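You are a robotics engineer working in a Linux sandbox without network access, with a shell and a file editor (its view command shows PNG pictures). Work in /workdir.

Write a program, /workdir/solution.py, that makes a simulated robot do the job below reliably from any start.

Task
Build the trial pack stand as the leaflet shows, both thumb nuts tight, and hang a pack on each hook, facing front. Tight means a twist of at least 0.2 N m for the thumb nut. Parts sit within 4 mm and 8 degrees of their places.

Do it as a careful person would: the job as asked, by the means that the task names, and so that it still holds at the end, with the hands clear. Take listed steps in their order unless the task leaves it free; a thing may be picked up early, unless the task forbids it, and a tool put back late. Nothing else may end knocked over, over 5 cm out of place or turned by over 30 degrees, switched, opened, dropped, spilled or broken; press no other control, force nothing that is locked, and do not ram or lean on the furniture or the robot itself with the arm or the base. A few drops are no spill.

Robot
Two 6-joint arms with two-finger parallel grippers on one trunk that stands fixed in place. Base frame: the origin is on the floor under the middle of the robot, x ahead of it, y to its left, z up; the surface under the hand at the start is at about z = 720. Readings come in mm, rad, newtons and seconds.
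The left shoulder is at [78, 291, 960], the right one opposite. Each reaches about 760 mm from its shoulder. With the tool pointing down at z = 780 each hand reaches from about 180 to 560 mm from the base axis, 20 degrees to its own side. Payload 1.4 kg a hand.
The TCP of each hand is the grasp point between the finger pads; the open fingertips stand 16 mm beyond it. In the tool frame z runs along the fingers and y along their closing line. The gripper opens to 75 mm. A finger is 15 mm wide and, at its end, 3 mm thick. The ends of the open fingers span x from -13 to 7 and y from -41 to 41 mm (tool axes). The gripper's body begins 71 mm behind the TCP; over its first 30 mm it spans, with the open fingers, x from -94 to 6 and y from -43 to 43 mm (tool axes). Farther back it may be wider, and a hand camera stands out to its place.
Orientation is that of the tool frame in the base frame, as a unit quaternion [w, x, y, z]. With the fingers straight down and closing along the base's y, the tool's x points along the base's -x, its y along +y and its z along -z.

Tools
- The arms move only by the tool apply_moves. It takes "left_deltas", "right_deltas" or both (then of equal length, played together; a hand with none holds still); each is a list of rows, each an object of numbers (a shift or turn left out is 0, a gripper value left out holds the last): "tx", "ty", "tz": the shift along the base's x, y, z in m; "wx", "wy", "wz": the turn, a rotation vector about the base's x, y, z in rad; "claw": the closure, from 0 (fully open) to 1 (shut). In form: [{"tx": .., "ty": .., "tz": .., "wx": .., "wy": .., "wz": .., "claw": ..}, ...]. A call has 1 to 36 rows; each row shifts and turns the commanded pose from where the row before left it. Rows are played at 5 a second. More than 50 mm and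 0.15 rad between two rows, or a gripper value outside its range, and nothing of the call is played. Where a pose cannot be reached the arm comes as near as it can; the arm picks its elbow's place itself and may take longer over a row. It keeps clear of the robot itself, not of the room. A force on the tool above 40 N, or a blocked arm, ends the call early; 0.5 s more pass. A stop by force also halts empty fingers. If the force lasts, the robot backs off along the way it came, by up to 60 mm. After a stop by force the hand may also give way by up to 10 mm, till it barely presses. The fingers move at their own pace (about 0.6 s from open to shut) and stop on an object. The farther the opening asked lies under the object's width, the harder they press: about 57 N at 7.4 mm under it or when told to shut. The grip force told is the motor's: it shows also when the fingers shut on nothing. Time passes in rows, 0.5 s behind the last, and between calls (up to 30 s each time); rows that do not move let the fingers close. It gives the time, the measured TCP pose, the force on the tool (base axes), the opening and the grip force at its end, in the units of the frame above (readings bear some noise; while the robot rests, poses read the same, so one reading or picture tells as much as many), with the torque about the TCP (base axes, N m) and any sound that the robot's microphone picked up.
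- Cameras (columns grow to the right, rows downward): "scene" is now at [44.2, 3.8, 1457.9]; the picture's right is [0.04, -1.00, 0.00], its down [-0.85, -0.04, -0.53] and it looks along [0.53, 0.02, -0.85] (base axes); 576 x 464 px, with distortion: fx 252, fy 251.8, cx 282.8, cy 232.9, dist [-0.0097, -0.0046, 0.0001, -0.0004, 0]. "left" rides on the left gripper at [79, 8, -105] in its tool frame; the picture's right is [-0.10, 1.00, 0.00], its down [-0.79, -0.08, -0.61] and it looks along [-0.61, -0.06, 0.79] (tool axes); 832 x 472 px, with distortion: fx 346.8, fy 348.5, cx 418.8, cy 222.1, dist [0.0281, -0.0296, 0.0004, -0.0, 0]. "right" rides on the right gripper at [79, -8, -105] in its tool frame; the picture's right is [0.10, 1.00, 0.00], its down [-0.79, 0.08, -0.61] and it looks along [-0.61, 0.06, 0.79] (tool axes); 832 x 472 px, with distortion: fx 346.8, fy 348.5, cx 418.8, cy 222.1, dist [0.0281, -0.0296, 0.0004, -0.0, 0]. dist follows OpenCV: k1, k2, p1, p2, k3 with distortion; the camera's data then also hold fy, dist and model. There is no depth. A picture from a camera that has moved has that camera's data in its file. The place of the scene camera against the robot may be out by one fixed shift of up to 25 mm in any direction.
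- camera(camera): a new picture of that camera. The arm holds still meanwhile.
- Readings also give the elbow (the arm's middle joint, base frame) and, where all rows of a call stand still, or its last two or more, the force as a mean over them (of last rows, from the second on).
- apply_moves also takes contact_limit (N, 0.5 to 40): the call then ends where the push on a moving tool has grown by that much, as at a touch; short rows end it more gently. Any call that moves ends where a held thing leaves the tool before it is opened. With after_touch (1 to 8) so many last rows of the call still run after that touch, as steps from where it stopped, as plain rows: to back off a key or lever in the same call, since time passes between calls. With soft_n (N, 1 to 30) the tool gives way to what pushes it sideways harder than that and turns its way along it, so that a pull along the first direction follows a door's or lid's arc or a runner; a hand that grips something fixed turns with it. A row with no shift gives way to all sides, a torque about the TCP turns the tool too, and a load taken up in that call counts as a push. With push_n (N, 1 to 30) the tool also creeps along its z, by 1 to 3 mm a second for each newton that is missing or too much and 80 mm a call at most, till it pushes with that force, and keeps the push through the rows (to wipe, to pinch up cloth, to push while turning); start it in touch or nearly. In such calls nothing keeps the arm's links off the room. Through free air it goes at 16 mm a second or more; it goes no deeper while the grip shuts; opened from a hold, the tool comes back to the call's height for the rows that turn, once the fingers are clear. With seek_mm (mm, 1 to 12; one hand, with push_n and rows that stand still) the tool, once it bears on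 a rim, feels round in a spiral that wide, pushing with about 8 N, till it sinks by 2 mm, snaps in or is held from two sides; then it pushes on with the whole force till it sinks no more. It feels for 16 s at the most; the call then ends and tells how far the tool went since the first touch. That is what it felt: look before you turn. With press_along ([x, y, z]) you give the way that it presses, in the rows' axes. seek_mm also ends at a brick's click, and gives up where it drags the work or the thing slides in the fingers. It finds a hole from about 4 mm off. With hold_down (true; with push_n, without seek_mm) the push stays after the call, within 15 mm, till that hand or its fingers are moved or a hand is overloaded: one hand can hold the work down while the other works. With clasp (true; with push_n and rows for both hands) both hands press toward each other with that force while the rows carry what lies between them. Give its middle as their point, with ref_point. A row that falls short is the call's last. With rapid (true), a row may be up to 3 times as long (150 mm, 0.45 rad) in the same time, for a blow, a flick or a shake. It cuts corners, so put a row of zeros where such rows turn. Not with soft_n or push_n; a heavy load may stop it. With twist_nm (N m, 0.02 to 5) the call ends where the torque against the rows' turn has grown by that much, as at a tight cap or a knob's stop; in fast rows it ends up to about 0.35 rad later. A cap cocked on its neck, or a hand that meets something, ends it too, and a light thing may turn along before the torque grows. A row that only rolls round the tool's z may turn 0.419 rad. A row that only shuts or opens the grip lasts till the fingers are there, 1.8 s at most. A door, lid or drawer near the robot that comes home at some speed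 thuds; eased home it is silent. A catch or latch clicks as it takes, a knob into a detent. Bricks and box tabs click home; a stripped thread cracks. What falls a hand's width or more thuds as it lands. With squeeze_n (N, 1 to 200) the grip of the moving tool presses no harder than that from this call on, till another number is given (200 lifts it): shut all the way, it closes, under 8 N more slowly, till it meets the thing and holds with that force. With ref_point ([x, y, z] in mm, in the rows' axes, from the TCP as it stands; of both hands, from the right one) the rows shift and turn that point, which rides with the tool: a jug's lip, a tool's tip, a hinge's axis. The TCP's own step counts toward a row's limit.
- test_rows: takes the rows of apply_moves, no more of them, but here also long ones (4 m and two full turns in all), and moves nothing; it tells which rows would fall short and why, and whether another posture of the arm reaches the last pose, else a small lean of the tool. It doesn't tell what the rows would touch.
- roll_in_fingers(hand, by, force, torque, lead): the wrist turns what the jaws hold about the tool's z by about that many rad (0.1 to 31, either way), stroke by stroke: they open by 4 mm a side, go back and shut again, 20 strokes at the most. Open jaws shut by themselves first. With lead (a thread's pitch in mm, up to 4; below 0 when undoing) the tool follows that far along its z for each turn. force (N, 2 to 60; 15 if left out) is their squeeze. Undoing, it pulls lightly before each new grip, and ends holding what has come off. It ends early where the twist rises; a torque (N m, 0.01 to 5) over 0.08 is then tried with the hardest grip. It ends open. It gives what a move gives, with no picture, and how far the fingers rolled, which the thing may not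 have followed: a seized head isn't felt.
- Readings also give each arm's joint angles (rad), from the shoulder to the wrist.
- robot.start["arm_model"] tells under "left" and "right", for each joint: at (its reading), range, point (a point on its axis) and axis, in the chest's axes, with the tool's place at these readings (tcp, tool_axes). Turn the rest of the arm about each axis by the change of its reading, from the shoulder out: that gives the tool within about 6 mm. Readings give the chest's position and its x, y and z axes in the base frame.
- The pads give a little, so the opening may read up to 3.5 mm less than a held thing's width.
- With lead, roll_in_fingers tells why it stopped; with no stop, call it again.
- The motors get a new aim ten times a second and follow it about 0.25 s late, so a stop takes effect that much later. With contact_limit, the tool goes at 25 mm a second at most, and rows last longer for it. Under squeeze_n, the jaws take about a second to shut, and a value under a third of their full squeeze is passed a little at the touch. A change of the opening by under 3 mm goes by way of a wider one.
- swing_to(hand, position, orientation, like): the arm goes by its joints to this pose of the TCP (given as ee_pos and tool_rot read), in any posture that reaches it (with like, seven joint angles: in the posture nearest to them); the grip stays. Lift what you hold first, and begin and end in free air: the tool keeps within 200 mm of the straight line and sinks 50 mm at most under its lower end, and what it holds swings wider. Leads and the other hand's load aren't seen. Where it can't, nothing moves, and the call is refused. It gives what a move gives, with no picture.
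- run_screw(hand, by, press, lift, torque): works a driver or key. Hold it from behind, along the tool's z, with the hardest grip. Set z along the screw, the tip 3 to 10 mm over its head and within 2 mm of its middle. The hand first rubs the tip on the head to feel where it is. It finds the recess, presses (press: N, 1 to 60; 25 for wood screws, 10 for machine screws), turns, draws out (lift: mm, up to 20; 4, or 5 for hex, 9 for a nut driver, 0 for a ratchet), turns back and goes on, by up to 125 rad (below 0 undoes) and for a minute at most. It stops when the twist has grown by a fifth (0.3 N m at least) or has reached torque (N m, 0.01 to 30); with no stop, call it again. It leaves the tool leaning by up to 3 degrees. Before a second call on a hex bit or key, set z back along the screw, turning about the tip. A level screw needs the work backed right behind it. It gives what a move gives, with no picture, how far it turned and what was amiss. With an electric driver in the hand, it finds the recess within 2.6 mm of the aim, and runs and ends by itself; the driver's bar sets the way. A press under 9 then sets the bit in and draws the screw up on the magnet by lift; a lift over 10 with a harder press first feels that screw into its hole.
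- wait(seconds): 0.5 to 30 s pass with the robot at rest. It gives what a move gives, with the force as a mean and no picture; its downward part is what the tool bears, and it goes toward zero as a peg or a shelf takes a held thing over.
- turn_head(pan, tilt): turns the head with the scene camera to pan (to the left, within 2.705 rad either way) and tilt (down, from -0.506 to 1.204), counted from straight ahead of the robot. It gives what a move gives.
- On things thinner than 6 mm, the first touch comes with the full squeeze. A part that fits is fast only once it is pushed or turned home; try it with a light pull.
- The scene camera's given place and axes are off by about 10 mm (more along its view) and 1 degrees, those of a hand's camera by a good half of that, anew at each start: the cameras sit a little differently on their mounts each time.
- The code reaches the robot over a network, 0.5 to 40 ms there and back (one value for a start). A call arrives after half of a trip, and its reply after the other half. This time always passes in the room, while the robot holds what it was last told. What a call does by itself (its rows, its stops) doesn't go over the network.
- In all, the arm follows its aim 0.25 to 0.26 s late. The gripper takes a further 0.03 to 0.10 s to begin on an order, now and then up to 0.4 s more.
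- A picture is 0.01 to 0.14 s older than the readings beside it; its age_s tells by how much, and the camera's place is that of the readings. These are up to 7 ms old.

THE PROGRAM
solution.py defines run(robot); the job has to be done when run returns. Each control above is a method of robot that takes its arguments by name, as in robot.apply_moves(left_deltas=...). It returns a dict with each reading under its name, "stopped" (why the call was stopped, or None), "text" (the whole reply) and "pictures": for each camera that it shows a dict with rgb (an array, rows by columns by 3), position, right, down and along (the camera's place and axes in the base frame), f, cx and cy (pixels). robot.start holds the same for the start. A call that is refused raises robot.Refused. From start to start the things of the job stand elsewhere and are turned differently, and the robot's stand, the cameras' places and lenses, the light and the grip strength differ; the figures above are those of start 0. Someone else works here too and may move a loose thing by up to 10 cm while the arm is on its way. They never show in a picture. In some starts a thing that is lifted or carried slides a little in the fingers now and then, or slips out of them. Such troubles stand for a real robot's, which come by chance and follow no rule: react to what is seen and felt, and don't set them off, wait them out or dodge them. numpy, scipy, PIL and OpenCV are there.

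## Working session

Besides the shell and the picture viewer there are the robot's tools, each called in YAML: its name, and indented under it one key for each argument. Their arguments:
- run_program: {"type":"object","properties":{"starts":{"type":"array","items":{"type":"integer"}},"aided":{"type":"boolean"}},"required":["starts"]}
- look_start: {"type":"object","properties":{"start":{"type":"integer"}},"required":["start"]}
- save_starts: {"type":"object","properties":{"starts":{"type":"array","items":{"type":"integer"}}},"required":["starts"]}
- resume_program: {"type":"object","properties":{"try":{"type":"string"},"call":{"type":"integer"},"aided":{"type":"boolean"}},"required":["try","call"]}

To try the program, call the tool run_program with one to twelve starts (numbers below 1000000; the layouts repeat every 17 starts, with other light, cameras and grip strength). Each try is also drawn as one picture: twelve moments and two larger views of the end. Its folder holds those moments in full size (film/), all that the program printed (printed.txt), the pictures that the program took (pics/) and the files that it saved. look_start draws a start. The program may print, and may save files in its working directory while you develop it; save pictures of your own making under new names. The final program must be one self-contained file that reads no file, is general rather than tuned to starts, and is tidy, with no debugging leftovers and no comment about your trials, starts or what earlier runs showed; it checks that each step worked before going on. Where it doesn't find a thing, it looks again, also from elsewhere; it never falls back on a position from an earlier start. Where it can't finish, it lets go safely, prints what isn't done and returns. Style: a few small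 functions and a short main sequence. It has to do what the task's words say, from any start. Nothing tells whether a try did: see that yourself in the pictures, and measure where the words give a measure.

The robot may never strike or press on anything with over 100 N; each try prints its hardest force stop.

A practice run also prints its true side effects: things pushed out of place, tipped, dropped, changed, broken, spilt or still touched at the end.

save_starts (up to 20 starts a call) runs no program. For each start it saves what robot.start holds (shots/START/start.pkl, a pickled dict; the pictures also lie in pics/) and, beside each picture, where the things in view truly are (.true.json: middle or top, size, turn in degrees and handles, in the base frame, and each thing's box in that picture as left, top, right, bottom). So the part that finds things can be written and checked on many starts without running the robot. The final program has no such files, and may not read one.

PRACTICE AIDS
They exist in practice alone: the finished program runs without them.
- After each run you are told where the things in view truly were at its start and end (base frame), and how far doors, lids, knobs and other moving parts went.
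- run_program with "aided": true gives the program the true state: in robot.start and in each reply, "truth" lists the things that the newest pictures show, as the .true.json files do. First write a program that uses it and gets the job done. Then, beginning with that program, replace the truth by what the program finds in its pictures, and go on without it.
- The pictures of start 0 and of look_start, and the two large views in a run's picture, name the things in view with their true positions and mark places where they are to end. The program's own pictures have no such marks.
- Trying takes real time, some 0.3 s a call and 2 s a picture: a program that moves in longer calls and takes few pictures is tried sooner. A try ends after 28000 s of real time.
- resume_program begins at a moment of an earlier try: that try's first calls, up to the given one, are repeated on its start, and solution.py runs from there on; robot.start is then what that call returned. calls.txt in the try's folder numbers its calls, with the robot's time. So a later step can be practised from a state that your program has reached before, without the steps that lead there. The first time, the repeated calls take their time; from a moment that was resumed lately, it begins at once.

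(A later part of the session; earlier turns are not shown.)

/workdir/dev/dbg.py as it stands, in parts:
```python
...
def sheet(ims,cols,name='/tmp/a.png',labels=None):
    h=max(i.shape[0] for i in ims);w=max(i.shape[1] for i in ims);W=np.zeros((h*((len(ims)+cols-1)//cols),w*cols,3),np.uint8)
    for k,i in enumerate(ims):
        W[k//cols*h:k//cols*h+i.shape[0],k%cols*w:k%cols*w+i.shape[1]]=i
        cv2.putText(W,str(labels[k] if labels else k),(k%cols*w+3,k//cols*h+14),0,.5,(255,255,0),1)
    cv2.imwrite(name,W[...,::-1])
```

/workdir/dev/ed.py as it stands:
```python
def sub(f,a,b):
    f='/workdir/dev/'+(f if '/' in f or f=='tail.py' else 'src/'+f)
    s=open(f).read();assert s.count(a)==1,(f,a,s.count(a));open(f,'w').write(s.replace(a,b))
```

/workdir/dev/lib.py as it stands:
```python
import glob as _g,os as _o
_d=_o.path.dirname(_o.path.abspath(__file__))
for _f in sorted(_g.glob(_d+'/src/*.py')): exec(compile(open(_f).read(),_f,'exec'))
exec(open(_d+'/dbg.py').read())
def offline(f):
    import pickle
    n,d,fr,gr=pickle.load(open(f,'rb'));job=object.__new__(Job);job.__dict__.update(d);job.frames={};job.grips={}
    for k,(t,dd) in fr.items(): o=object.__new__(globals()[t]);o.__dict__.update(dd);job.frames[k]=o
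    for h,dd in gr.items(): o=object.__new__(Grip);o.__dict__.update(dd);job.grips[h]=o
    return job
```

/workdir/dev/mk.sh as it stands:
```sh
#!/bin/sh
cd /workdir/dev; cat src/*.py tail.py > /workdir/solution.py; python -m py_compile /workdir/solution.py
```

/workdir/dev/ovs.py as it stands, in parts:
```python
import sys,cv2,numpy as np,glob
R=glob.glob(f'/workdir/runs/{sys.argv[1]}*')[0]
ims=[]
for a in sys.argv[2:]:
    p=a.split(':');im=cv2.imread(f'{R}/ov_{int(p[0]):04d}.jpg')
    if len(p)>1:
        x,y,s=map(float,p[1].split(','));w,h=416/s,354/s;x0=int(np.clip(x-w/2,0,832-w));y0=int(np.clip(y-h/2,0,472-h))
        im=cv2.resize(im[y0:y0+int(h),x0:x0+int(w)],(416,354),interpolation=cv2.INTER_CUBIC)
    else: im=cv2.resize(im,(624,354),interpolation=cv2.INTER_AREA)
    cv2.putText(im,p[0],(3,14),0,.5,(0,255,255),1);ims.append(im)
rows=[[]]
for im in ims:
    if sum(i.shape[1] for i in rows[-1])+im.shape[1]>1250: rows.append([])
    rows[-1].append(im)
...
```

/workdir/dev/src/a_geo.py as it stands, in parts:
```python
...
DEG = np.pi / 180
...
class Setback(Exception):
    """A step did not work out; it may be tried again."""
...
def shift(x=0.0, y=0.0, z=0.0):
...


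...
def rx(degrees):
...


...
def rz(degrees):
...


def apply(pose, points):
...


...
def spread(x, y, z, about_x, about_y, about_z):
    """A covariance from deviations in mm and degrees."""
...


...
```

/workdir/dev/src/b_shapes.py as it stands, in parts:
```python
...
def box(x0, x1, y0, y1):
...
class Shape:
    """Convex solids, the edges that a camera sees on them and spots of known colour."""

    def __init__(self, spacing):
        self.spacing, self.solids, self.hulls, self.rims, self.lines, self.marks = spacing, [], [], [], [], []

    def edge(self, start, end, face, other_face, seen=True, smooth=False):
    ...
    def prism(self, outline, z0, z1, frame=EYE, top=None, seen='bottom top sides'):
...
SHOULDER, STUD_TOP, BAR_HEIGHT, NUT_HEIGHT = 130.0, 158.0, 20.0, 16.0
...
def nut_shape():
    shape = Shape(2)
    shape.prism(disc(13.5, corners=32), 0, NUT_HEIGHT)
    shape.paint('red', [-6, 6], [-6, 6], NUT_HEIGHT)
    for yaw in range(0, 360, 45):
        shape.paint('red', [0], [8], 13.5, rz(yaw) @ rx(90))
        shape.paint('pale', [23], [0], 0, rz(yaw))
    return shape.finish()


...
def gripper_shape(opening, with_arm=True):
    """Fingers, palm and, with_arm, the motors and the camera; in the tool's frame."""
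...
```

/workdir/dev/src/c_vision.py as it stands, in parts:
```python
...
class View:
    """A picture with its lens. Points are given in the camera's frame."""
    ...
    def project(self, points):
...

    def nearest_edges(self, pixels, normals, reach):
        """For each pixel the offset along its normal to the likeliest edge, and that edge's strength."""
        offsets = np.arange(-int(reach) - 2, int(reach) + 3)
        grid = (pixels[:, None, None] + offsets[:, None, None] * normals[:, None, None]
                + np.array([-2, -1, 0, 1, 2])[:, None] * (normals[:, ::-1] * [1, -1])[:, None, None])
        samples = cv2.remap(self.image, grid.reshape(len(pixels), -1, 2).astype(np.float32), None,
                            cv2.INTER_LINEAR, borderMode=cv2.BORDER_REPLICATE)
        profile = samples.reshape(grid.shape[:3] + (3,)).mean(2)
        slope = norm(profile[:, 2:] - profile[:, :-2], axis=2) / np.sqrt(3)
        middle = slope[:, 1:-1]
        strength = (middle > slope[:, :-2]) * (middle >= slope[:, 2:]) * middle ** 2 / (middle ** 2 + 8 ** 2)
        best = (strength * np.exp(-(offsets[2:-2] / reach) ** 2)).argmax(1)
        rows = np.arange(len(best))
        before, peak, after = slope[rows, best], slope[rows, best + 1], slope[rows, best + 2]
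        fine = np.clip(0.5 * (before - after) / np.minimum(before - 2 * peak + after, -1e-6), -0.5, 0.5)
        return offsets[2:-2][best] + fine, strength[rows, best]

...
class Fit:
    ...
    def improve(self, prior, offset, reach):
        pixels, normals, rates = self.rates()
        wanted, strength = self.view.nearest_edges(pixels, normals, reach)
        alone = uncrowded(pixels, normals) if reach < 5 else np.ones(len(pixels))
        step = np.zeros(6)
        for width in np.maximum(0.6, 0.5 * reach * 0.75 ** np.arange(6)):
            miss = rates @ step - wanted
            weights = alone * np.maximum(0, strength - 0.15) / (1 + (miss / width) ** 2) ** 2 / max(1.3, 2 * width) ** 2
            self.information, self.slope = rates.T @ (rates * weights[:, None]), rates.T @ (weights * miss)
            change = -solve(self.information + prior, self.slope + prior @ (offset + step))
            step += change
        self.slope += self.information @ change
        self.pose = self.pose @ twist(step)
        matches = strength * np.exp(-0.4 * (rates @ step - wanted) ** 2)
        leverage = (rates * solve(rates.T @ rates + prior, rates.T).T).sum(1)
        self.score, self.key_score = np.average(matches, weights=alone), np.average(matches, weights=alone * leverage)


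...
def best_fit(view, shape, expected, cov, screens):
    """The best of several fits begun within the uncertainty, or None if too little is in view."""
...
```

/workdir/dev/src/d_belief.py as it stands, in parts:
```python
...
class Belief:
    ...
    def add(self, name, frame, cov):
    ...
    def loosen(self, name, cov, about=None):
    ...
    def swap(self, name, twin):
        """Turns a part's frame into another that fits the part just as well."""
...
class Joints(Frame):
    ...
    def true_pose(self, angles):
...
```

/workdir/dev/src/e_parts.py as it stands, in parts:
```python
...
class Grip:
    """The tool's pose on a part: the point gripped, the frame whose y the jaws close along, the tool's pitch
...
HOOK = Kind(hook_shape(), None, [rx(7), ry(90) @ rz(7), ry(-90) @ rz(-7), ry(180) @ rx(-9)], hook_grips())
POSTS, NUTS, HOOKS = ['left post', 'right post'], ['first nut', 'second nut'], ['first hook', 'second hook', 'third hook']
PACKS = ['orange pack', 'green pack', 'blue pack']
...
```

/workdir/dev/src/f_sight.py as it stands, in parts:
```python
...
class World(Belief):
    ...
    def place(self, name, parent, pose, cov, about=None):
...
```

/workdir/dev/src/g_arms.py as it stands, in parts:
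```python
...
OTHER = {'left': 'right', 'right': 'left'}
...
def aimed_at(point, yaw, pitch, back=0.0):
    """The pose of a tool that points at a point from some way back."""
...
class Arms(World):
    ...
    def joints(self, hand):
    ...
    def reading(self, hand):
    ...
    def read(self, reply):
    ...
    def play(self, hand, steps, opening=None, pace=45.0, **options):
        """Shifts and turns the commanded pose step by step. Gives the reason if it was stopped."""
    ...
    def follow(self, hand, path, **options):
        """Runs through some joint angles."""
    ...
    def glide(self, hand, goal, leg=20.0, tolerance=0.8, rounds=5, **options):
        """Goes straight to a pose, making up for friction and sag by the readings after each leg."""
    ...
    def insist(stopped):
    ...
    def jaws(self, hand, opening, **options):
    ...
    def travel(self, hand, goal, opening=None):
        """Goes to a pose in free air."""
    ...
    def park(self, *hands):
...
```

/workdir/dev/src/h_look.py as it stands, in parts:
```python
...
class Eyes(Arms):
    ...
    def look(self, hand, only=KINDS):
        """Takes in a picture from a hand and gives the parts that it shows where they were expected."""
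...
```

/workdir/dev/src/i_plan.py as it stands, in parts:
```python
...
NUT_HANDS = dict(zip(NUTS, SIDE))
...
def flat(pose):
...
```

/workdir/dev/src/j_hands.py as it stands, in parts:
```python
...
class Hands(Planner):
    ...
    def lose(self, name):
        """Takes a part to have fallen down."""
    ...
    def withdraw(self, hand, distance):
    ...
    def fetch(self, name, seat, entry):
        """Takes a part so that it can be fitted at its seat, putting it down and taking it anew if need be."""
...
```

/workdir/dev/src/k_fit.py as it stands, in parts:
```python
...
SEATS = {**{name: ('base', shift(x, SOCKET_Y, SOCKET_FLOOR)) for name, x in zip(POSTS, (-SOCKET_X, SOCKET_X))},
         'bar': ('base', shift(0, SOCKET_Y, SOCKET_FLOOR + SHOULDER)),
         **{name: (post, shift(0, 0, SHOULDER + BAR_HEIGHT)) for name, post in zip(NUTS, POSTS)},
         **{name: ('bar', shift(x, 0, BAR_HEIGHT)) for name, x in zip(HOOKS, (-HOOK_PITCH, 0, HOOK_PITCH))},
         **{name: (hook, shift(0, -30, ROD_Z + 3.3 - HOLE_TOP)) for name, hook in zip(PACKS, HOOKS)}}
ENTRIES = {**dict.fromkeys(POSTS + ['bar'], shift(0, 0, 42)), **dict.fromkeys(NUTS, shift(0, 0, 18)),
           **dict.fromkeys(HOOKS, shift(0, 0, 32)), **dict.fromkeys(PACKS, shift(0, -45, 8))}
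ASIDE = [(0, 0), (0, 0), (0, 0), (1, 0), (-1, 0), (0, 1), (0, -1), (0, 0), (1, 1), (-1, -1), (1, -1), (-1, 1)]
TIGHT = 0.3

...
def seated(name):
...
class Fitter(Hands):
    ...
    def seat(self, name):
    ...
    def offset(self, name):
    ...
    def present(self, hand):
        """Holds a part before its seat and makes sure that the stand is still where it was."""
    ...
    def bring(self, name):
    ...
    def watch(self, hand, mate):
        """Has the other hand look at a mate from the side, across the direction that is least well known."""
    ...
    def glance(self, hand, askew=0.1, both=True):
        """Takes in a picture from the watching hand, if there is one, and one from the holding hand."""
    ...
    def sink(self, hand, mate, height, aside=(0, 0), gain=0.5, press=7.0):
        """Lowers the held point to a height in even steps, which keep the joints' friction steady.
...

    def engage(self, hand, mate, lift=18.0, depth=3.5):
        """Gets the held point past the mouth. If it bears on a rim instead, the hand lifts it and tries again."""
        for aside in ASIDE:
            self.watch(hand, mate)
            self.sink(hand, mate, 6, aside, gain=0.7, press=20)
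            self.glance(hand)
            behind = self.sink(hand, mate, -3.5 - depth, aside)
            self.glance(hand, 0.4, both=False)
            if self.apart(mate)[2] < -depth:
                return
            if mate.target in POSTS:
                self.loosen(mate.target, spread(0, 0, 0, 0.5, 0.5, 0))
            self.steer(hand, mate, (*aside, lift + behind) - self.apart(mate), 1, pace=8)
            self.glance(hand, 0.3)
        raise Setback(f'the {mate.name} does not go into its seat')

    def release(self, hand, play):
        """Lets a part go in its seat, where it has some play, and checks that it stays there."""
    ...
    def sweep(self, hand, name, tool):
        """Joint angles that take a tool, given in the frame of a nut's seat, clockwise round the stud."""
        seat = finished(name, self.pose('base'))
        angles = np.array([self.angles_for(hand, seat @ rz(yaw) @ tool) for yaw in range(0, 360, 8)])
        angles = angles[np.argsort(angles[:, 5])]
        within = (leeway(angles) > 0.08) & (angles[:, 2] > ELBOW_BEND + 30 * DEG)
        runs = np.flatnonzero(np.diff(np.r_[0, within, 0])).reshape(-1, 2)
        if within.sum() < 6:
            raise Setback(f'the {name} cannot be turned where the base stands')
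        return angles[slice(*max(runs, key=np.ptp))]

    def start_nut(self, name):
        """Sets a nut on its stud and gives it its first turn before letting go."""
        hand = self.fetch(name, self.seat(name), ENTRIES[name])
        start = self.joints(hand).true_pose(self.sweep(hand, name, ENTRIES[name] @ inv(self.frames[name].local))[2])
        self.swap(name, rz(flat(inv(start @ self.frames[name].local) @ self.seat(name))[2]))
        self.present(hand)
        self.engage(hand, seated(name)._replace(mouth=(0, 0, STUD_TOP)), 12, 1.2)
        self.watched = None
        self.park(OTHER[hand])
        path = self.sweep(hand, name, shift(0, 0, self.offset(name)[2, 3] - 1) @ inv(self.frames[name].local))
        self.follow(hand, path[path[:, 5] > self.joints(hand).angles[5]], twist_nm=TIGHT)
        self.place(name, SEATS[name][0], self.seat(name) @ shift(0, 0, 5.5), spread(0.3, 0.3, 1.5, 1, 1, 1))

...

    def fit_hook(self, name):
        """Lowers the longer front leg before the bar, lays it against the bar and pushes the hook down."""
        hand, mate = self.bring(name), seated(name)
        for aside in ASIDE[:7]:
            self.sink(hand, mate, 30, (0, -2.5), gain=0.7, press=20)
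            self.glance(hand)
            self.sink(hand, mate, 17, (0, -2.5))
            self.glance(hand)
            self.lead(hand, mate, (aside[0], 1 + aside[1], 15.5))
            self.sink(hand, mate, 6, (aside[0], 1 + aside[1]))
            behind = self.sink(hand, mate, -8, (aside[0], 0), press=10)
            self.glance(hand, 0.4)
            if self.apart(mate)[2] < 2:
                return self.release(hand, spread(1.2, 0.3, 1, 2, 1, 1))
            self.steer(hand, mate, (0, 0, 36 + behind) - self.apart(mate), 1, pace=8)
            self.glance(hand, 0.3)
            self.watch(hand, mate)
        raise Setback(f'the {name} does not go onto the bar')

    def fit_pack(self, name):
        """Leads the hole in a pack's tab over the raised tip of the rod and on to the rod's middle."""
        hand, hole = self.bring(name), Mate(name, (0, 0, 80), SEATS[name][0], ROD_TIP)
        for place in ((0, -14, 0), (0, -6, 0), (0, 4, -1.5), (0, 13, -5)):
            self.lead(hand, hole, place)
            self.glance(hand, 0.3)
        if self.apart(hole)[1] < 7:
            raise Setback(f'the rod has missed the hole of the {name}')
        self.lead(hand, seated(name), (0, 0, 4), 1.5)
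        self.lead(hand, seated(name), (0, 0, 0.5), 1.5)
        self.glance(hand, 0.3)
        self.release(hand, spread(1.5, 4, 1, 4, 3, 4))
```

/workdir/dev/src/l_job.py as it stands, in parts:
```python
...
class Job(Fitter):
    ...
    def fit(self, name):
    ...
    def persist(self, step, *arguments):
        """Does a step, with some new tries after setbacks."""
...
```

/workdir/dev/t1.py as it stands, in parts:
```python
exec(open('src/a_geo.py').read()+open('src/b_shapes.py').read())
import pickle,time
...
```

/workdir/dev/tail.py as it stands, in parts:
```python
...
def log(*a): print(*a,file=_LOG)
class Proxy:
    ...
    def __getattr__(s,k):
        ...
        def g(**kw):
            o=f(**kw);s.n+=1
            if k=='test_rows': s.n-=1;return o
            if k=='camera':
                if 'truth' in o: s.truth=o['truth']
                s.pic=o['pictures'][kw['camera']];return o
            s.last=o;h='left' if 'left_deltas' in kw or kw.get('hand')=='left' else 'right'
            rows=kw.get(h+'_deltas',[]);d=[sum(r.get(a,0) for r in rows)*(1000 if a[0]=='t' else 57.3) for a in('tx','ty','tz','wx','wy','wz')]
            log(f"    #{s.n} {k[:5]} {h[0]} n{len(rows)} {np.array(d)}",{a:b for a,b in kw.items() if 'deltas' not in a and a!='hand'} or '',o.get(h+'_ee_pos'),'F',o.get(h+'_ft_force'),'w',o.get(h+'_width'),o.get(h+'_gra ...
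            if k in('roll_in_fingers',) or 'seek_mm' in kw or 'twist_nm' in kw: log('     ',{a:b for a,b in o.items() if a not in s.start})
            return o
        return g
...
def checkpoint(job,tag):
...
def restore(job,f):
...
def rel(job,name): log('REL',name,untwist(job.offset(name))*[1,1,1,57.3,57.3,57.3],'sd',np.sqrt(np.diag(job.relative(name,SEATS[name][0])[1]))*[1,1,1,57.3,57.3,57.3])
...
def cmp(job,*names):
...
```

```bash
cd /workdir; sed -n '358,368p' runs/036*/calls.txt | cut -c1-120; cd dev; python3 - <<'E'
from ed import sub
s=open('src/k_fit.py').read()
a=s.index('    def start_nut');b=s.index('    def fit_hook')
s=s[:a]+'''    def roll(self, hand, path, **options):
        """Runs through the part of a sweep that lies ahead of the wrist."""
        ahead = (path[:, 5] - self.joints(hand).angles[5]) * (path[-1, 5] - path[0, 5]) > 0
        return self.follow(hand, path[ahead] if ahead.any() else path[-1:], **options)

    def start_nut(self, name):
        """Sets a nut on its stud and gives it its first turn before letting go."""
        hand = self.fetch(name, self.seat(name), ENTRIES[name])
        start = self.joints(hand).true_pose(self.sweep(hand, name, ENTRIES[name] @ inv(self.frames[name].local))[2])
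        self.swap(name, rz(flat(inv(start @ self.frames[name].local) @ self.seat(name))[2]))
        self.present(hand)
        self.engage(hand, seated(name)._replace(mouth=(0, 0, STUD_TOP)), 12, 1.2)
        self.watched = None
        self.park(OTHER[hand])
        self.roll(hand, self.sweep(hand, name, shift(0, 0, 5) @ inv(self.frames[name].local)), twist_nm=TIGHT)
        self.place(name, SEATS[name][0], self.seat(name) @ shift(0, 0, 5.5), spread(0.3, 0.3, 1.5, 1, 1, 1))

    def twist_on(self, hand, wanted):
        """Turns on in small steps until the wrist's torque reads as wanted; gives the highest reading."""
        highest = 0.0
        for _ in range(14):
            if highest < wanted:
                self.play(hand, [[0, 0, 0, 0, 0, -2.5 * DEG]])
                highest = max(highest, self.reply[hand + '_wrist_torque'][2])
        return highest

    def fit_nut(self, name):
        """Turns a nut down stroke by stroke till it stops the hand, then measures the twist that it takes."""
        hand, stopped, twist_borne, friction = NUT_HANDS[name], None, 0.0, [0.12]
        over = lambda height: self.sweep(hand, name, aimed_at((0, 0, max(0, self.offset(name)[2, 3]) + height), 0, 0))
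        if self.frames[name].parent == SEATS[name][0]:
            self.park(OTHER[hand])
            self.travel(hand, self.joints(hand).true_pose(over(60)[0]), 39)
            self.look(hand)
            self.glide(hand, self.joints(hand).true_pose(over(21)[0]), tolerance=1.5)
        else:
            self.start_nut(name)
        for _ in range(4 + 360 // len(over(21))):
            self.jaws(hand, 39)
            self.insist(self.roll(hand, over(21)[::-1]))
            self.loosen(name, spread(0, 0, 0.7, 0, 0, 0))
            self.look(hand)
            self.jaws(hand, 0, squeeze_n=200)
            if abs(self.openings[hand] - 26) > 3:
                self.lose(name)
                raise Setback(f'the {name} has come off')
            if stopped and (twist_borne := self.twist_on(hand, np.median(friction) + TIGHT + 0.07) - np.median(friction)) > TIGHT:
                break
            stopped = self.roll(hand, over(18), twist_nm=TIGHT)
            friction += [] if stopped else [self.reply[hand + '_wrist_torque'][2]]
        self.jaws(hand, 39)
        self.withdraw(hand, 40)
        self.look(hand)
        if twist_borne <= TIGHT or self.offset(name)[2, 3] > 2.5:
            raise Setback(f'the {name} has not come tight')
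        print(f'The {name} is tight: it bears {twist_borne:.2f} N m.')
        self.tight.add(name)

'''+s[b:]
s=s.replace('TIGHT = 0.3','TIGHT = 0.27')
open('src/k_fit.py','w').write(s)
sub('tail.py',"            if k=='test_rows': s.n-=1;return o\n","            if k=='test_rows':\n                if 'other arm' in o['text']: log('   TEST',o['text'][:200])\n                return o\n")
sub('tail.py',"o.get(h+'_width'),","o.get(h+'_width'),'Tz',o.get(h+'_wrist_torque',[0,0,0])[2],")
sub('tail.py',"            if k in('roll_in_fingers',) or 'seek_mm' in kw or 'twist_nm' in kw: log('     ',{a:b for a,b in o.items() if a not in s.start})\n","")
E
cat > script.py <<'E'
restore(job,'/workdir/runs/035_start2/ck_0361.pkl')
job.withdraw('left',40)
for n in NUTS+HOOKS+PACKS:
    job.persist(job.fit,n);cmp(job,n,'bar');rel(job,n);checkpoint(job,n)
E
./mk.sh
```

```text
358 529.4 s apply_moves
359 530.5 s apply_moves
360 537.0 s apply_moves
361 537.0 s camera
362 538.2 s apply_moves
363 538.2 s test_rows
364 539.0 s apply_moves
365 539.0 s camera
366 540.4 s apply_moves
367 541.1 s apply_moves
368 542.0 s apply_moves
```

resume_program:
  try: "035_start2"
  call: 361
  aided: true

```text
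start 2: the program ran to its end; ended at 1096 s after 474 calls; force stops 0; side effects: none; picture: runs/038_start2/film.png
truly, at the start (base frame, mm): stand base middle [598.0, 98.0, 739.0], turned -93.0 degrees; stand post middle [608.0, -122.0, 809.0], turned -75.0 degrees; stand post middle [629.0, -199.0, 809.0], turned -75.0 degrees; crossbar middle [412.0, 43.0, 731.0], turned -89.0 degrees; display hook middle [514.0, -135.0, 755.0], turned -75.0 degrees; vitamin d pack middle [614.0, 373.0, 767.0], turned -100.0 degrees; display hook middle [528.0, -185.0, 755.0], turned -75.0 degrees; probiotic pack middle [410.0, 213.0, 767.0], turned -5.0 degrees; display hook middle [542.0, -235.0, 755.0], turned -75.0 degrees; melatonin pack middle [477.0, 252.0, 767.0], turned 174.0 degrees; thumb nut middle [351.0, 219.0, 728.0], turned 6.0 degrees; thumb nut middle [351.0, 29.0, 728.0], turned 71.0 degrees; magnesium bottle middle [375.0, -425.0, 764.0], turned -80.0 degrees; biotin bottle middle [405.0, -340.0, 758.0], turned -105.0 degrees; turmeric bottle middle [465.0, -425.0, 763.0], turned -65.0 degrees; brown carton left bottom flap middle [395.0, -580.0, 728.0], turned to 0.0 degrees (shut 90.0, open 0.0)
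truly, at the end (base frame, mm): stand base middle [438.0, 34.0, 739.0], turned -87.0 degrees; stand post middle [460.0, 157.0, 807.0], turned 1.0 degrees; stand post middle [475.0, -86.0, 807.0], turned -85.0 degrees; crossbar middle [468.0, 36.0, 870.0], turned -87.0 degrees; display hook middle [514.0, -135.0, 755.0], turned -74.0 degrees; vitamin d pack middle [614.0, 373.0, 767.0], turned -100.0 degrees; display hook middle [528.0, -185.0, 755.0], turned -74.0 degrees; probiotic pack middle [512.0, 469.0, 767.0], turned 18.0 degrees; display hook middle [542.0, -235.0, 755.0], turned -74.0 degrees; melatonin pack middle [541.0, 329.0, 767.0], turned -112.0 degrees; thumb nut middle [460.0, 157.0, 886.0], turned 11.0 degrees; thumb nut middle [475.0, -85.0, 889.0], turned -81.0 degrees; parts holder middle [560.0, -176.0, 742.0], turned -74.0 degrees; ginkgo bottle middle [505.0, -340.0, 761.0], turned -90.0 degrees; biotin bottle middle [405.0, -340.0, 758.0], turned -105.0 degrees; leaflet middle [793.0, -31.0, 853.0], turned -86.0 degrees
truly, parts that move: brown carton left bottom flap turns from 90 (shut) to 0 (open) degrees: 0 at the start, 0 to 0 on the way, 0 at the end; brown carton front bottom flap turns from 90 (shut) to 0 (open) degrees: 0 at the start, 0 to 0 on the way, 0 at the end
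The first nut is tight: it bears 0.43 N m.
Setback: the second nut has not come tight.
Setback: the second nut cannot be turned where the base stands.
Setback: the second nut cannot be turned where the base stands.
Setback: the second nut cannot be turned where the base stands.
Setback: the second nut cannot be turned where the base stands.
Setback: the second nut cannot be turned where the base stands.
FAILED Setback('the second nut cannot be turned where the base stands')
calls 835 time 749
```

```bash
cd /workdir; ./dev/lg 038 . 150 | grep -v "^ #[0-9]* \(left\|right\)\| on \|travel\|check_load"| head -150
```

```text
#362 fit first nut
 TRUE first nut [460.0, 157.0, 886.0] 10.0 0 err [-2.1 0.1 -2.1] 54.7
 TRUE bar [468.0, 36.0, 869.0] -87.0 0 err [-1.3 -0.3 0.8] -86.2
REL first nut [ -0.4 0.1 -1.9 -0.6 -0.7 146. ] sd [0.5 0.5 1.2 0.5 0.6 2.1]
==== checkpoint first nut call 407
#407 fit second nut
#407 start_nut second nut
#407 fetch second nut [474.3 -88.2 877.4] [ 0. 0. 18.]
#407 plan second nut [ 0.2 -0.1 18. ] 
#407 grasp second nut right grip(p0 w27 b9)
#423 present right
#426 engage right 
#426 watch right 
 ray az -110 el -6 d 296
 WATCH [-0.1 2.3 29.1] [ 0. -0.1 -0.2] sd 1.11 ERR [0.6 0.8 1.1]
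 ray az -16 el -6 d 311
 WATCH [-0.6 2.3 28.1] [-0.2 0.3 -0.2] sd 0.98 ERR [0.2 0.8 0.1]
#436 sink right 
 GLANCE [-0.1 0. 5.2] [-0.5 -0.2 -0.2] sd 0.63 ERR [0.1 0.6 0.2]
#444 sink right 
 GLANCE [ 0.7 -0.2 -1.8] [-0.1 -0. -0.2] sd 0.78 ERR [0.9 0.3 0.2]
 !! fit the second nut has not come tight
#835 recover
#835 fit second nut
 !! fit the second nut cannot be turned where the base stands
#835 recover
#835 fit second nut
 !! fit the second nut cannot be turned where the base stands
#835 recover
#835 fit second nut
 !! fit the second nut cannot be turned where the base stands
#835 recover
#835 fit second nut
 !! fit the second nut cannot be turned where the base stands
#835 recover
#835 fit second nut
 !! fit the second nut cannot be turned where the base stands
#835 recover
Traceback (most recent call last):
<run_path>.Setback: the second nut cannot be turned where the base stands
```

```bash
cd /workdir; grep "twist_nm" runs/038*/log.txt | cut -c1-150 | sed -n '5,14p;60,62p'; grep -B1 -A8 "#400 apply" runs/038*/log.txt | cut -c1-150|head -12
```

```text
    #393 apply l n30 [  -0.5   -3.5   -3.4   11.4   -9.9 -231.5] {'twist_nm': 0.27} [458.5, 148.6, 902.6] F [6.2, -5.8, 3.5] w 25.4 Tz 0.75 57.0 
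    #398 apply l n29 [  -2.2   -4.6   -3.5   11.8   -9.9 -230.5] {'twist_nm': 0.27} [461.6, 153.1, 904.8] F [6.7, -1.2, 1.9] w 25.4 Tz -0.48 57.5 stop
    #452 apply r n26 [  -1.9   -2.9   -2.8    3.8   -6.4 -208.7] {'twist_nm': 0.27} [473.7, -84.9, 903.8] F [-7.0, -4.2, 6.4] w 25.7 Tz 0.1 56.4 
    #457 apply r n4 [  2.4  -1.2   5.4   2.   -1.  -30.9] {'twist_nm': 0.27} [477.3, -81.7, 906.6] F [-8.0, -4.9, -6.0] w 25.4 Tz 0.08 57.4 
    #462 apply r n4 [ -0.3   0.2  -4.1   0.7  -0.4 -30.7] {'twist_nm': 0.27} [478.4, -84.3, 910.2] F [-9.5, -5.4, 0.0] w 25.4 Tz 0.11 57.1 
    #467 apply r n4 [ -0.5  -0.5  -0.5   0.5  -0.8 -30.9] {'twist_nm': 0.27} [477.9, -82.2, 907.4] F [-10.8, -7.9, -0.7] w 25.4 Tz 0.08 57.2 
    #472 apply r n4 [  0.8   0.1  -1.6   0.5  -0.8 -31.1] {'twist_nm': 0.27} [477.9, -82.2, 908.7] F [8.8, 5.3, 3.2] w 25.4 Tz 0.11 56.9 
    #477 apply r n4 [ -0.6  -0.5  -2.    0.5  -0.7 -31.2] {'twist_nm': 0.27} [478.4, -82.7, 908.9] F [-0.2, -0.4, 0.6] w 25.4 Tz 0.11 57.1 
    #482 apply r n4 [  0.3  -0.2  -1.9   0.6  -0.7 -31.3] {'twist_nm': 0.27} [477.3, -82.2, 908.0] F [-9.3, -6.5, 0.1] w 25.4 Tz 0.07 57.5 
    #487 apply r n4 [ -0.1   0.3  -1.6   0.6  -0.6 -31.4] {'twist_nm': 0.27} [477.9, -82.4, 908.5] F [-8.5, -6.1, -0.1] w 25.4 Tz 0.09 57.0 
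    #717 apply r n4 [ -1.6  -0.6  -2.7   0.5  -0.5 -31.6] {'twist_nm': 0.27} [479.1, -83.5, 906.7] F [8.4, 5.2, 4.3] w 25.4 Tz 0.06 56.5 
    #722 apply r n4 [  1.9  -0.1  -0.7   0.5  -1.2 -31. ] {'twist_nm': 0.27} [477.3, -81.9, 905.8] F [-10.5, -6.8, 0.4] w 25.4 Tz 0.06 57.1 
    #727 apply r n4 [ -1.1  -0.2  -1.6   0.5  -0.4 -31.4] {'twist_nm': 0.27} [479.4, -84.0, 906.6] F [-3.4, -2.6, -0.8] w 25.4 Tz 0.07 56.7 
    #399 apply l n2 [0. 0. 0. 0. 0. 0.]  [462.7, 153.2, 904.8] F [-4.8, 1.6, -1.3] w 39.4 Tz -0.06 0.1 
    #400 apply l n1 [-0.2 -0.   1.9 -0.   0.1  3.4]  [461.5, 153.0, 905.5] F [-5.1, 1.9, -1.8] w 39.4 Tz -0.05 0.0 
   #401 left camera orap:72 basb:78 lefp:57 blup:69 barb:68 firn:74
    #402 apply l n2 [0. 0. 0. 0. 0. 0.] {'squeeze_n': 200} [462.0, 153.4, 906.2] F [-1.5, 0.1, 1.1] w 25.7 Tz 0.01 56.9 
    #403 apply l n1 [ 0.   0.   0.   0.   0.  -2.5]  [462.2, 153.5, 906.0] F [-9.0, 2.0, 0.7] w 25.7 Tz 0.31 57.4 
    #404 apply l n1 [ 0.   0.   0.   0.   0.  -2.5]  [463.4, 154.4, 905.9] F [-8.9, 0.3, -0.5] w 25.7 Tz 0.55 56.8 
    #405 apply l n2 [0. 0. 0. 0. 0. 0.]  [462.2, 153.6, 905.9] F [2.8, -1.4, -0.1] w 38.6 Tz 0.03 0.1 
    #406 apply l n3 [ 0.3  0.2 40.   0.   0.   0. ]  [463.3, 154.0, 944.3] F [2.9, -1.8, -1.7] w 38.6 Tz 0.05 0.1 
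   #407 left camera orap:73 basb:78 barb:73 lefp:77 firn:89 blup:-
   TRUE first nut [460.0, 157.0, 886.0] 10.0 0 err [-2.1  0.1 -2.1] 54.7
```

```bash
cd /workdir/dev; python3 - <<'E'
from ed import sub
sub('k_fit.py','ELBOW_BEND + 30 * DEG','ELBOW_BEND + 17 * DEG')
sub('k_fit.py',"self.travel(hand, self.joints(hand).true_pose(over(60)[0]), 39)","self.travel(hand, shift(0, 0, 40) @ self.joints(hand).true_pose(over(21)[0]), 39)")
sub('k_fit.py',"inv(self.frames[name].local)), twist_nm=TIGHT)","inv(self.frames[name].local)), twist_nm=SNUG)")
sub('k_fit.py',"""            stopped = self.roll(hand, over(18), twist_nm=TIGHT)
            friction += [] if stopped else [self.reply[hand + '_wrist_torque'][2]]
""","""            stopped = self.roll(hand, over(18), twist_nm=SNUG) or self.twist_read(hand) > np.median(friction) + SNUG
            friction += [] if stopped else [self.twist_read(hand)]
""")
sub('k_fit.py',"max(highest, self.reply[hand + '_wrist_torque'][2])","max(highest, self.twist_read(hand))")
sub('k_fit.py',"    def twist_on(","""    def twist_read(self, hand):
        return self.reply[hand + '_wrist_torque'][2]

    def twist_on(""")
sub('k_fit.py',"TIGHT = 0.27","SNUG, TIGHT = 0.15, 0.27")
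E
cat > script.py <<'E'
restore(job,'/workdir/runs/038_start2/ck_0407.pkl')
for n in HOOKS+PACKS:
    job.fit(n);cmp(job,n,'bar');rel(job,n);checkpoint(job,n)
E
./mk.sh
```

```text
(no output)
```

resume_program:
  try: "038_start2"
  call: 407
  aided: true

```text
start 2: the program ran to its end; ended at 692 s after 39 calls; force stops 0; side effects: none; picture: runs/039_start2/film.png
truly, at the start (base frame, mm): stand base middle [598.0, 98.0, 739.0], turned -93.0 degrees; stand post middle [608.0, -122.0, 809.0], turned -75.0 degrees; stand post middle [629.0, -199.0, 809.0], turned -75.0 degrees; crossbar middle [412.0, 43.0, 731.0], turned -89.0 degrees; display hook middle [514.0, -135.0, 755.0], turned -75.0 degrees; vitamin d pack middle [614.0, 373.0, 767.0], turned -100.0 degrees; display hook middle [528.0, -185.0, 755.0], turned -75.0 degrees; probiotic pack middle [410.0, 213.0, 767.0], turned -5.0 degrees; display hook middle [542.0, -235.0, 755.0], turned -75.0 degrees; melatonin pack middle [477.0, 252.0, 767.0], turned 174.0 degrees; thumb nut middle [351.0, 219.0, 728.0], turned 6.0 degrees; thumb nut middle [351.0, 29.0, 728.0], turned 71.0 degrees; magnesium bottle middle [375.0, -425.0, 764.0], turned -80.0 degrees; biotin bottle middle [405.0, -340.0, 758.0], turned -105.0 degrees; turmeric bottle middle [465.0, -425.0, 763.0], turned -65.0 degrees; brown carton left bottom flap middle [395.0, -580.0, 728.0], turned to 0.0 degrees (shut 90.0, open 0.0)
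truly, at the end (base frame, mm): stand base middle [438.0, 34.0, 739.0], turned -87.0 degrees; stand post middle [460.0, 157.0, 807.0], turned 1.0 degrees; stand post middle [475.0, -86.0, 807.0], turned -87.0 degrees; display hook middle [367.0, -139.0, 730.0], turned -118.0 degrees; vitamin d pack middle [614.0, 373.0, 767.0], turned -100.0 degrees; display hook middle [528.0, -185.0, 755.0], turned -74.0 degrees; probiotic pack middle [512.0, 469.0, 767.0], turned 18.0 degrees; display hook middle [542.0, -235.0, 755.0], turned -74.0 degrees; melatonin pack middle [541.0, 329.0, 767.0], turned -112.0 degrees; thumb nut middle [346.0, -193.0, 728.0], turned 163.0 degrees; parts holder middle [560.0, -176.0, 742.0], turned -74.0 degrees; biotin bottle middle [405.0, -340.0, 758.0], turned -105.0 degrees; ginkgo bottle middle [505.0, -340.0, 761.0], turned -90.0 degrees; magnesium bottle middle [375.0, -425.0, 764.0], turned -80.0 degrees; turmeric bottle middle [465.0, -425.0, 763.0], turned -65.0 degrees; cranberry bottle middle [555.0, -425.0, 762.0], turned -98.0 degrees
truly, parts that move: brown carton left bottom flap turns from 90 (shut) to 0 (open) degrees: 0 at the start, 0 to 0 on the way, 0 at the end; brown carton front bottom flap turns from 90 (shut) to 0 (open) degrees: 0 at the start, 0 to 0 on the way, 0 at the end
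FAILED Setback('the first hook is not where it was')
calls 446 time 187
```

```bash
cd /workdir; ./dev/lg 039 . 150 | grep -v " on \|travel\|check_load\| sink "| head -120
```

```text
#407 fit first hook
#407 fetch first hook [461.9 108.7 877.2] [ 0. 0. 32.]
#407 plan first hook [ 0.2 0.5 32. ] 
#407 grasp first hook right grip(p30 w12.6 b14)
 #413 right basb:65 holh:65 firh:83 sech:57 lefp:74 secn:77 rigp:-
 #416 right basb:63 holh:78 firh:77 sech:60 lefp:67 secn:80
 #427 right basb:61 holh:83 firh:76 rigp:71 secn:79 sech:78
#427 set_down right [ 388.9 -152.9 742.6]
 #430 right basb:72 holh:76 sech:72 thih:72 firh:77 rigp:71
#433 let_go right grip(p30 w12.6 b14)
 #436 right holh:82 basb:79 firh:63 sech:69 thih:72 secn:74
#436 plan first hook [ 0.2 0.5 32. ] 
#436 grasp first hook left grip(p20 w12.6 b13)
 #442 left firh:53 holh:87 rigp:62 secn:89 sech:73 basb:90 thih:31 barb:65
 #445 left firh:45 holh:80 basb:87 secn:87 thih:84 rigp:67 sech:76
 !! grasp the first hook is not where it was
Traceback (most recent call last):
<run_path>.Setback: the first hook is not where it was
```

```bash
cd /workdir/dev; python3 ovs.py 039 416:416,250,2 427:416,300,2 430:416,300,2 436:416,250,2 442:416,250,2 445:416,250,2; grep "#4[12][0-9] apply" ../runs/039*/log.txt | cut -c1-120 | sed -n 7,18p
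```

```text
    #419 apply r n1 [-0.1  0.9  0.9 -0.   0.2  0.2]  [545.4, -129.0, 774.4] F [-10.4, -3.1, 0.6] w 32.8 Tz 0.02 0.2 
    #420 apply r n1 [-0.9 -0.3  0.2 -0.   0.1  0. ]  [543.8, -129.1, 773.9] F [5.8, 0.6, -0.7] w 32.8 Tz 0.0 0.0 
    #421 apply r n1 [ 0.2 -0.2  0.6  0.  -0.1  0. ]  [543.7, -129.1, 773.8] F [5.7, 1.2, -0.6] w 32.8 Tz 0.02 0.2 
    #422 apply r n1 [ 0.3 -0.2  0.6  0.1 -0.2 -0. ]  [543.7, -129.8, 774.4] F [-4.7, -0.4, -1.7] w 32.8 Tz -0.02 0.1 
    #423 apply r n2 [0. 0. 0. 0. 0. 0.] {'squeeze_n': 200} [543.5, -129.3, 774.7] F [-2.6, -0.9, -0.2] w 11.3 Tz 0.05 56
    #424 apply r n1 [-0.2 -0.  15.   0.   0.   0. ]  [543.4, -129.1, 787.3] F [0.5, 1.4, -3.0] w 11.3 Tz 0.01 57.1 
    #425 apply r n1 [-0.2 -0.3 17.5  0.1 -0.3 -0. ]  [542.9, -129.1, 806.0] F [1.8, 0.6, -2.9] w 11.3 Tz 0.01 56.2 
    #426 apply r n1 [ 0.2 -0.4 13.8 -0.   0.1 -0. ]  [541.5, -129.3, 818.5] F [0.1, -0.2, -2.1] w 11.3 Tz -0.02 56.7 
    #429 apply r n35 [-151.4  -24.2  -26.5    5.9   -7.6  -44.5]  [391.4, -153.8, 796.4] F [-0.3, -0.2, 3.0] w 11.3 Tz 0
```

View /tmp/a.png

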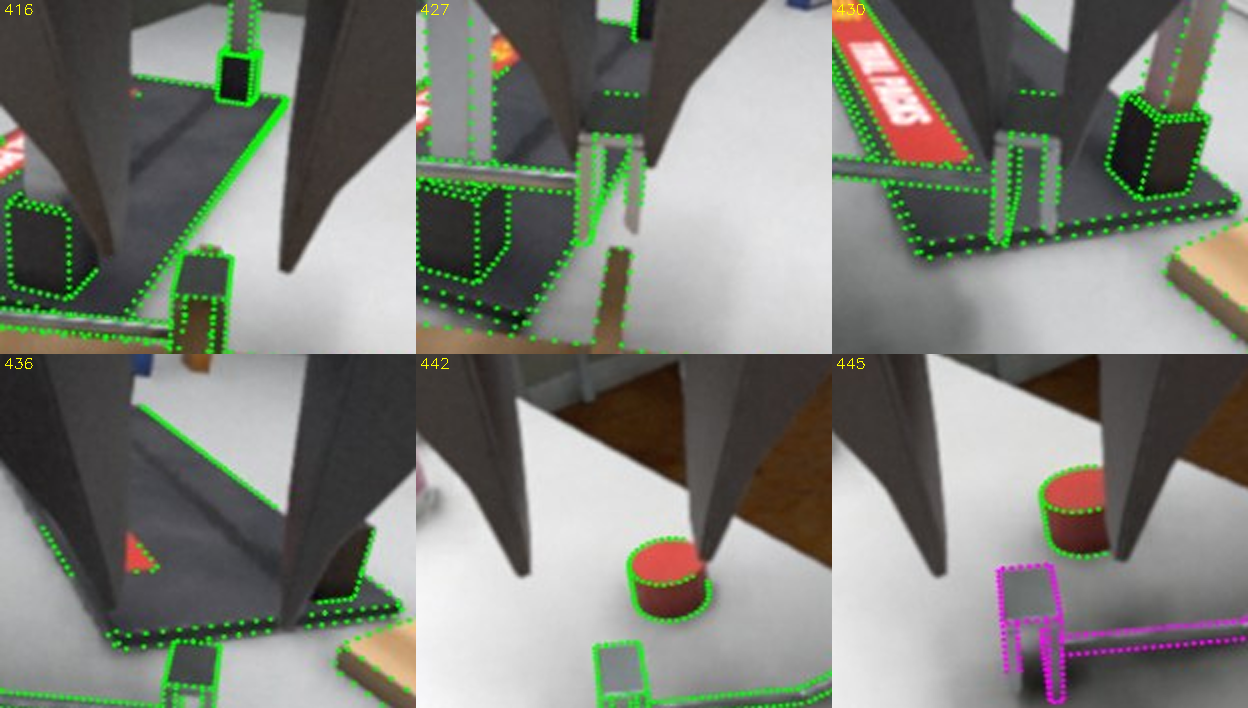

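```bash
cd /workdir/dev; ls ../runs/039_start2/pics | head -20; cat > t14.py <<'E'
from lib import *
from PIL import Image
job=offline('/workdir/runs/038_start2/ck_0407.pkl')
def load(f,cam):
    j=json.load(open(f[:-3]+'json'));j['rgb']=np.array(Image.open(f).convert('RGB'));return j
fs=sorted(glob.glob('/workdir/runs/039_start2/pics/*right.png'));print(fs)
E
python3 t14.py | cut -c1-600; cat ../runs/039_start2/pics/$(ls ../runs/039_start2/pics | grep right.json | tail -1) | cut -c1-500
```

```text
462_left.json
462_left.png
468_right.json
468_right.png
471_right.json
471_right.png
482_right.json
482_right.png
486_right.json
486_right.png
492_right.json
492_right.png
498_left.json
498_left.png
501_left.json
501_left.png
['/workdir/runs/039_start2/pics/468_right.png', '/workdir/runs/039_start2/pics/471_right.png', '/workdir/runs/039_start2/pics/482_right.png', '/workdir/runs/039_start2/pics/486_right.png', '/workdir/runs/039_start2/pics/492_right.png']
{"position": [319.2, -281.7, 846.7], "right": [-0.9015, 0.3843, -0.199], "down": [-0.0057, 0.4492, 0.8934], "along": [0.4328, 0.8065, -0.4028], "f": 346.8, "cx": 418.8, "cy": 222.1, "fy": 348.5, "dist": [0.0281, -0.0296, 0.0004, -0.0, 0], "model": "radial", "age_s": 0.034}
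```

```bash
cd /workdir/dev; cat >> t14.py <<'E'
ims=[]
for f in fs[2:4]:
    v=View(load(f,'right'),'right camera')
    g=Grip((0,0,-3),rz(0),12.6,30,14)
    best=None
    for yaw in (0,180):
        g=Grip((0,0,-3),rz(yaw),12.6,30,14)
        C=inv(job.frames['right camera'].local)@inv(g.pose)
        fit=best_fit(v,HOOK.shape,C,spread(2,2,2,3,5,3),[(gripper_shape(11,False),job.frames['right camera'].local,1.0)])
        if best is None or fit.score>best.score: best=fit
    print(best.score,inv(best.pose)[:3,3])
    C=best.pose;c=v.project(apply(C,(0,0,-12)));S=7;x0,y0=(c-45).astype(int)
    im=cv2.resize((255*np.clip(v.image/235,0,1)**.8).astype(np.uint8)[y0:y0+90,x0:x0+90],None,fx=S,fy=S,interpolation=cv2.INTER_CUBIC)
    sx=np.sign(inv(C)[0,3])*10
    for y in(-6.3,-3.3,3.3,6.3):
        for z in range(2,-25,-2):
            p=(v.project(apply(C,(sx,y,z)))-[x0,y0]+.5)*S-.5;cv2.circle(im,tuple(p.round().astype(int)),2,(255,0,0) if z%10==0 else (0,255,0),-1)
    ims.append(np.ascontiguousarray(im[::-1,::-1]))
sheet(ims,2)
E
python3 t14.py | tail -2
```

```text
0.7744078738293918 [126.4  10.3  63.5]
0.7763823400205271 [127.5  10.1  62.9]
```

View /tmp/a.png

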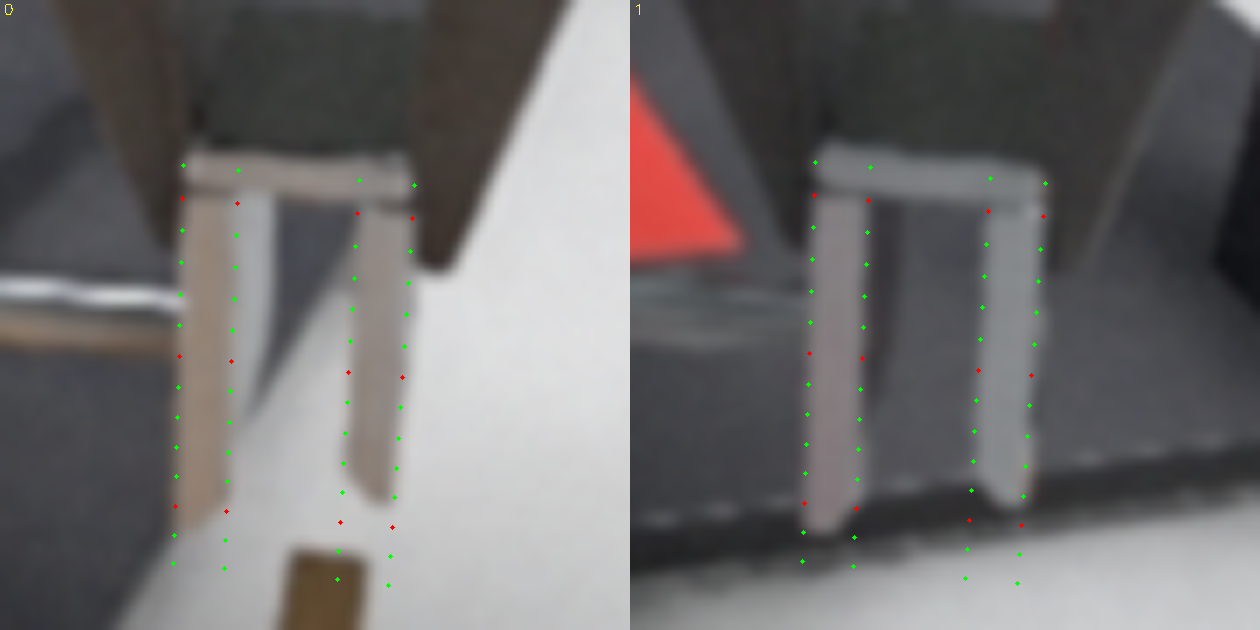

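```bash
cd /workdir/dev; python3 - <<'E'
from ed import sub
sub('b_shapes.py','''    shape = Shape(2)
    shape.prism(box(-10, 10, -6.3, -3.3), -22, 3, seen='bottom sides')
    shape.prism(box(-10, 10, 3.3, 6.3), -12, 3, seen='sides')
    shape.prism(box(-10, 10, -6.3, 6.3), 0, 3, seen='top')
''','''    shape = Shape(2, contrast=4)
    for yaw, length in ((0, 18.7), (180, 22)):
        leg = np.array([[3.3, 2.6 - length], [6.3, -length], [6.3, 1.5], [3.3, 1.5]])
        shape.prism(leg, -10, 10, rz(yaw + 90) @ rx(90), seen='')
        for start, end, face in ((leg[3] - [0, 1.5], leg[0], [0, -1, 0]), (leg[0], leg[1], [0, -0.65, -0.76]), (leg[1], leg[2] + [0, 1.5], [0, 1, 0])):
            for x in (-10, 10):
                shape.edge(*apply(rz(yaw), [(x, *start), (x, *end), face, (x / 10, 0, 0)]))
        shape.edge(*apply(rz(yaw), [(-10, *leg[1]), (10, *leg[1]), (0, 1, 0), (0, -0.65, -0.76)]))
    shape.prism(box(-10, 10, -6.3, 6.3), 0, 3, seen='top')
''')
sub('b_shapes.py','''    def __init__(self, spacing):
        self.spacing, self.solids, self.hulls, self.rims, self.lines, self.marks = spacing, [], [], [], [], []''','''    def __init__(self, spacing, contrast=8):
        self.spacing, self.contrast = spacing, contrast
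        self.solids, self.hulls, self.rims, self.lines, self.marks = [], [], [], [], []''')
sub('c_vision.py','def nearest_edges(self, pixels, normals, reach):','def nearest_edges(self, pixels, normals, reach, contrast):')
sub('c_vision.py','(middle ** 2 + 8 ** 2)','(middle ** 2 + contrast ** 2)')
sub('c_vision.py','nearest_edges(pixels, normals, reach)\n        alone','nearest_edges(pixels, normals, reach, self.shape.contrast)\n        alone')
s=open('src/k_fit.py').read()
a=s.index('    def fit_hook');b=s.index('    def fit_pack')
s=s[:a]+'''    def fit_hook(self, name):
        """Sets a hook over the bar and pushes it down between its stops."""
        hand = self.bring(name)
        self.engage(hand, seated(name)._replace(point=(0, 0, -19)), alone=2)
        self.sink(hand, seated(name), -8, press=10)
        self.glance(hand, 0.4)
        self.release(hand, spread(1.5, 0.3, 1.5, 2, 2, 1))

'''+s[b:]
open('src/k_fit.py','w').write(s)
sub('k_fit.py','''lift=18.0, depth=3.5):
        """Gets the held point past the mouth. If it bears on a rim instead, the hand lifts it and tries again."""
        for aside in ASIDE:
            self.watch(hand, mate)
''','''lift=18.0, depth=3.5, alone=0):
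        """Gets the held point past the mouth. If it bears on a rim instead, the hand lifts it and tries again.
        So many tries are made alone before the other hand comes to watch."""
        for attempt, aside in enumerate(ASIDE):
            if attempt >= alone:
                self.watch(hand, mate)
''')
E
cat > t14.py <<'E'
from lib import *
from PIL import Image
job=offline('/workdir/runs/038_start2/ck_0407.pkl')
def load(f):
    j=json.load(open(f[:-3]+'json'));j['rgb']=np.array(Image.open(f).convert('RGB'));return j
ims=[]
for f,h,p,b,back in(('482_right','right',30,14,0),('498_left','left',20,13,65),('501_left','left',20,13,27)):
    v=View(load(f'/workdir/runs/039_start2/pics/{f}.png'),h+' camera');out=[]
    for con in(8,5,4,3):
        HOOK.shape.contrast=con;sc=[]
        for yaw in (0,180):
          for dx in(0,25,-25,50):
            C=inv(job.frames[h+' camera'].local)@shift(dx,dx/2,back)@inv(Grip((0,0,-3),rz(yaw),12.6,p,b).pose)
            fit=best_fit(v,HOOK.shape,C,spread(3,3,3,2,3,3),[(gripper_shape(11 if back==0 else 33,False),job.frames[h+' camera'].local,1.0)])
            if fit: sc.append((round(fit.score,2),fit))
        sc.sort(key=lambda e:-e[0]);out.append([s for s,_ in sc[:4]])
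        if con==4:
            fit=sc[0][1];im=(255*np.clip(v.image/235,0,1)).astype(np.uint8);im=cv2.resize(im,None,fx=2,fy=2)
            P=v.project(apply(fit.pose,HOOK.shape.points[fit.chosen]))*2+.5
            for q in P: cv2.circle(im,tuple(q.round().astype(int)),1,(0,255,0),-1)
            x,y=P.mean(0).astype(int);ims.append(np.ascontiguousarray(im[max(0,y-130):y+130,max(0,x-200):x+200][::-1,::-1]))
    print(f,*[[float(x) for x in o] for o in out])
sheet(ims,3)
E
python3 t14.py
```

```text
482_right [0.81, 0.35, 0.25, 0.22] [0.85, 0.38, 0.28, 0.24] [0.86, 0.4, 0.33, 0.26] [0.87, 0.42, 0.37, 0.33]
498_left [0.62, 0.44, 0.12, 0.09] [0.71, 0.48, 0.16, 0.15] [0.74, 0.49, 0.2, 0.2] [0.76, 0.51, 0.27, 0.25]
501_left [0.55, 0.38, 0.13, 0.11] [0.66, 0.44, 0.18, 0.14] [0.7, 0.46, 0.22, 0.16] [0.74, 0.49, 0.25, 0.22]
```

View /tmp/a.png

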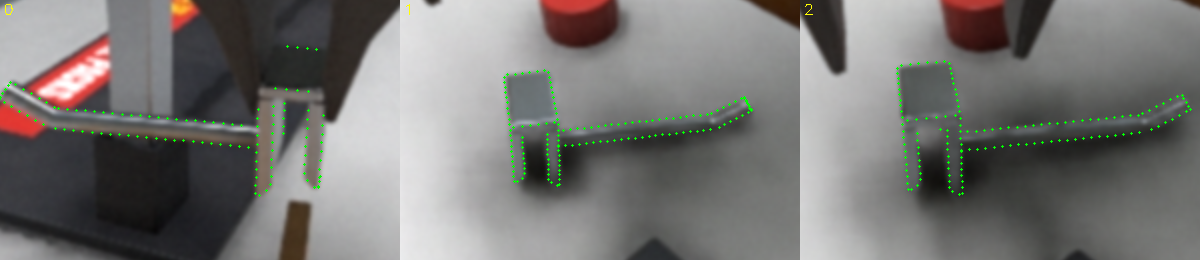

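```bash
cd /workdir/dev; python3 -c "
from ed import sub
sub('b_shapes.py','contrast=4','contrast=5')"; ./mk.sh
```

```text
(no output)
```

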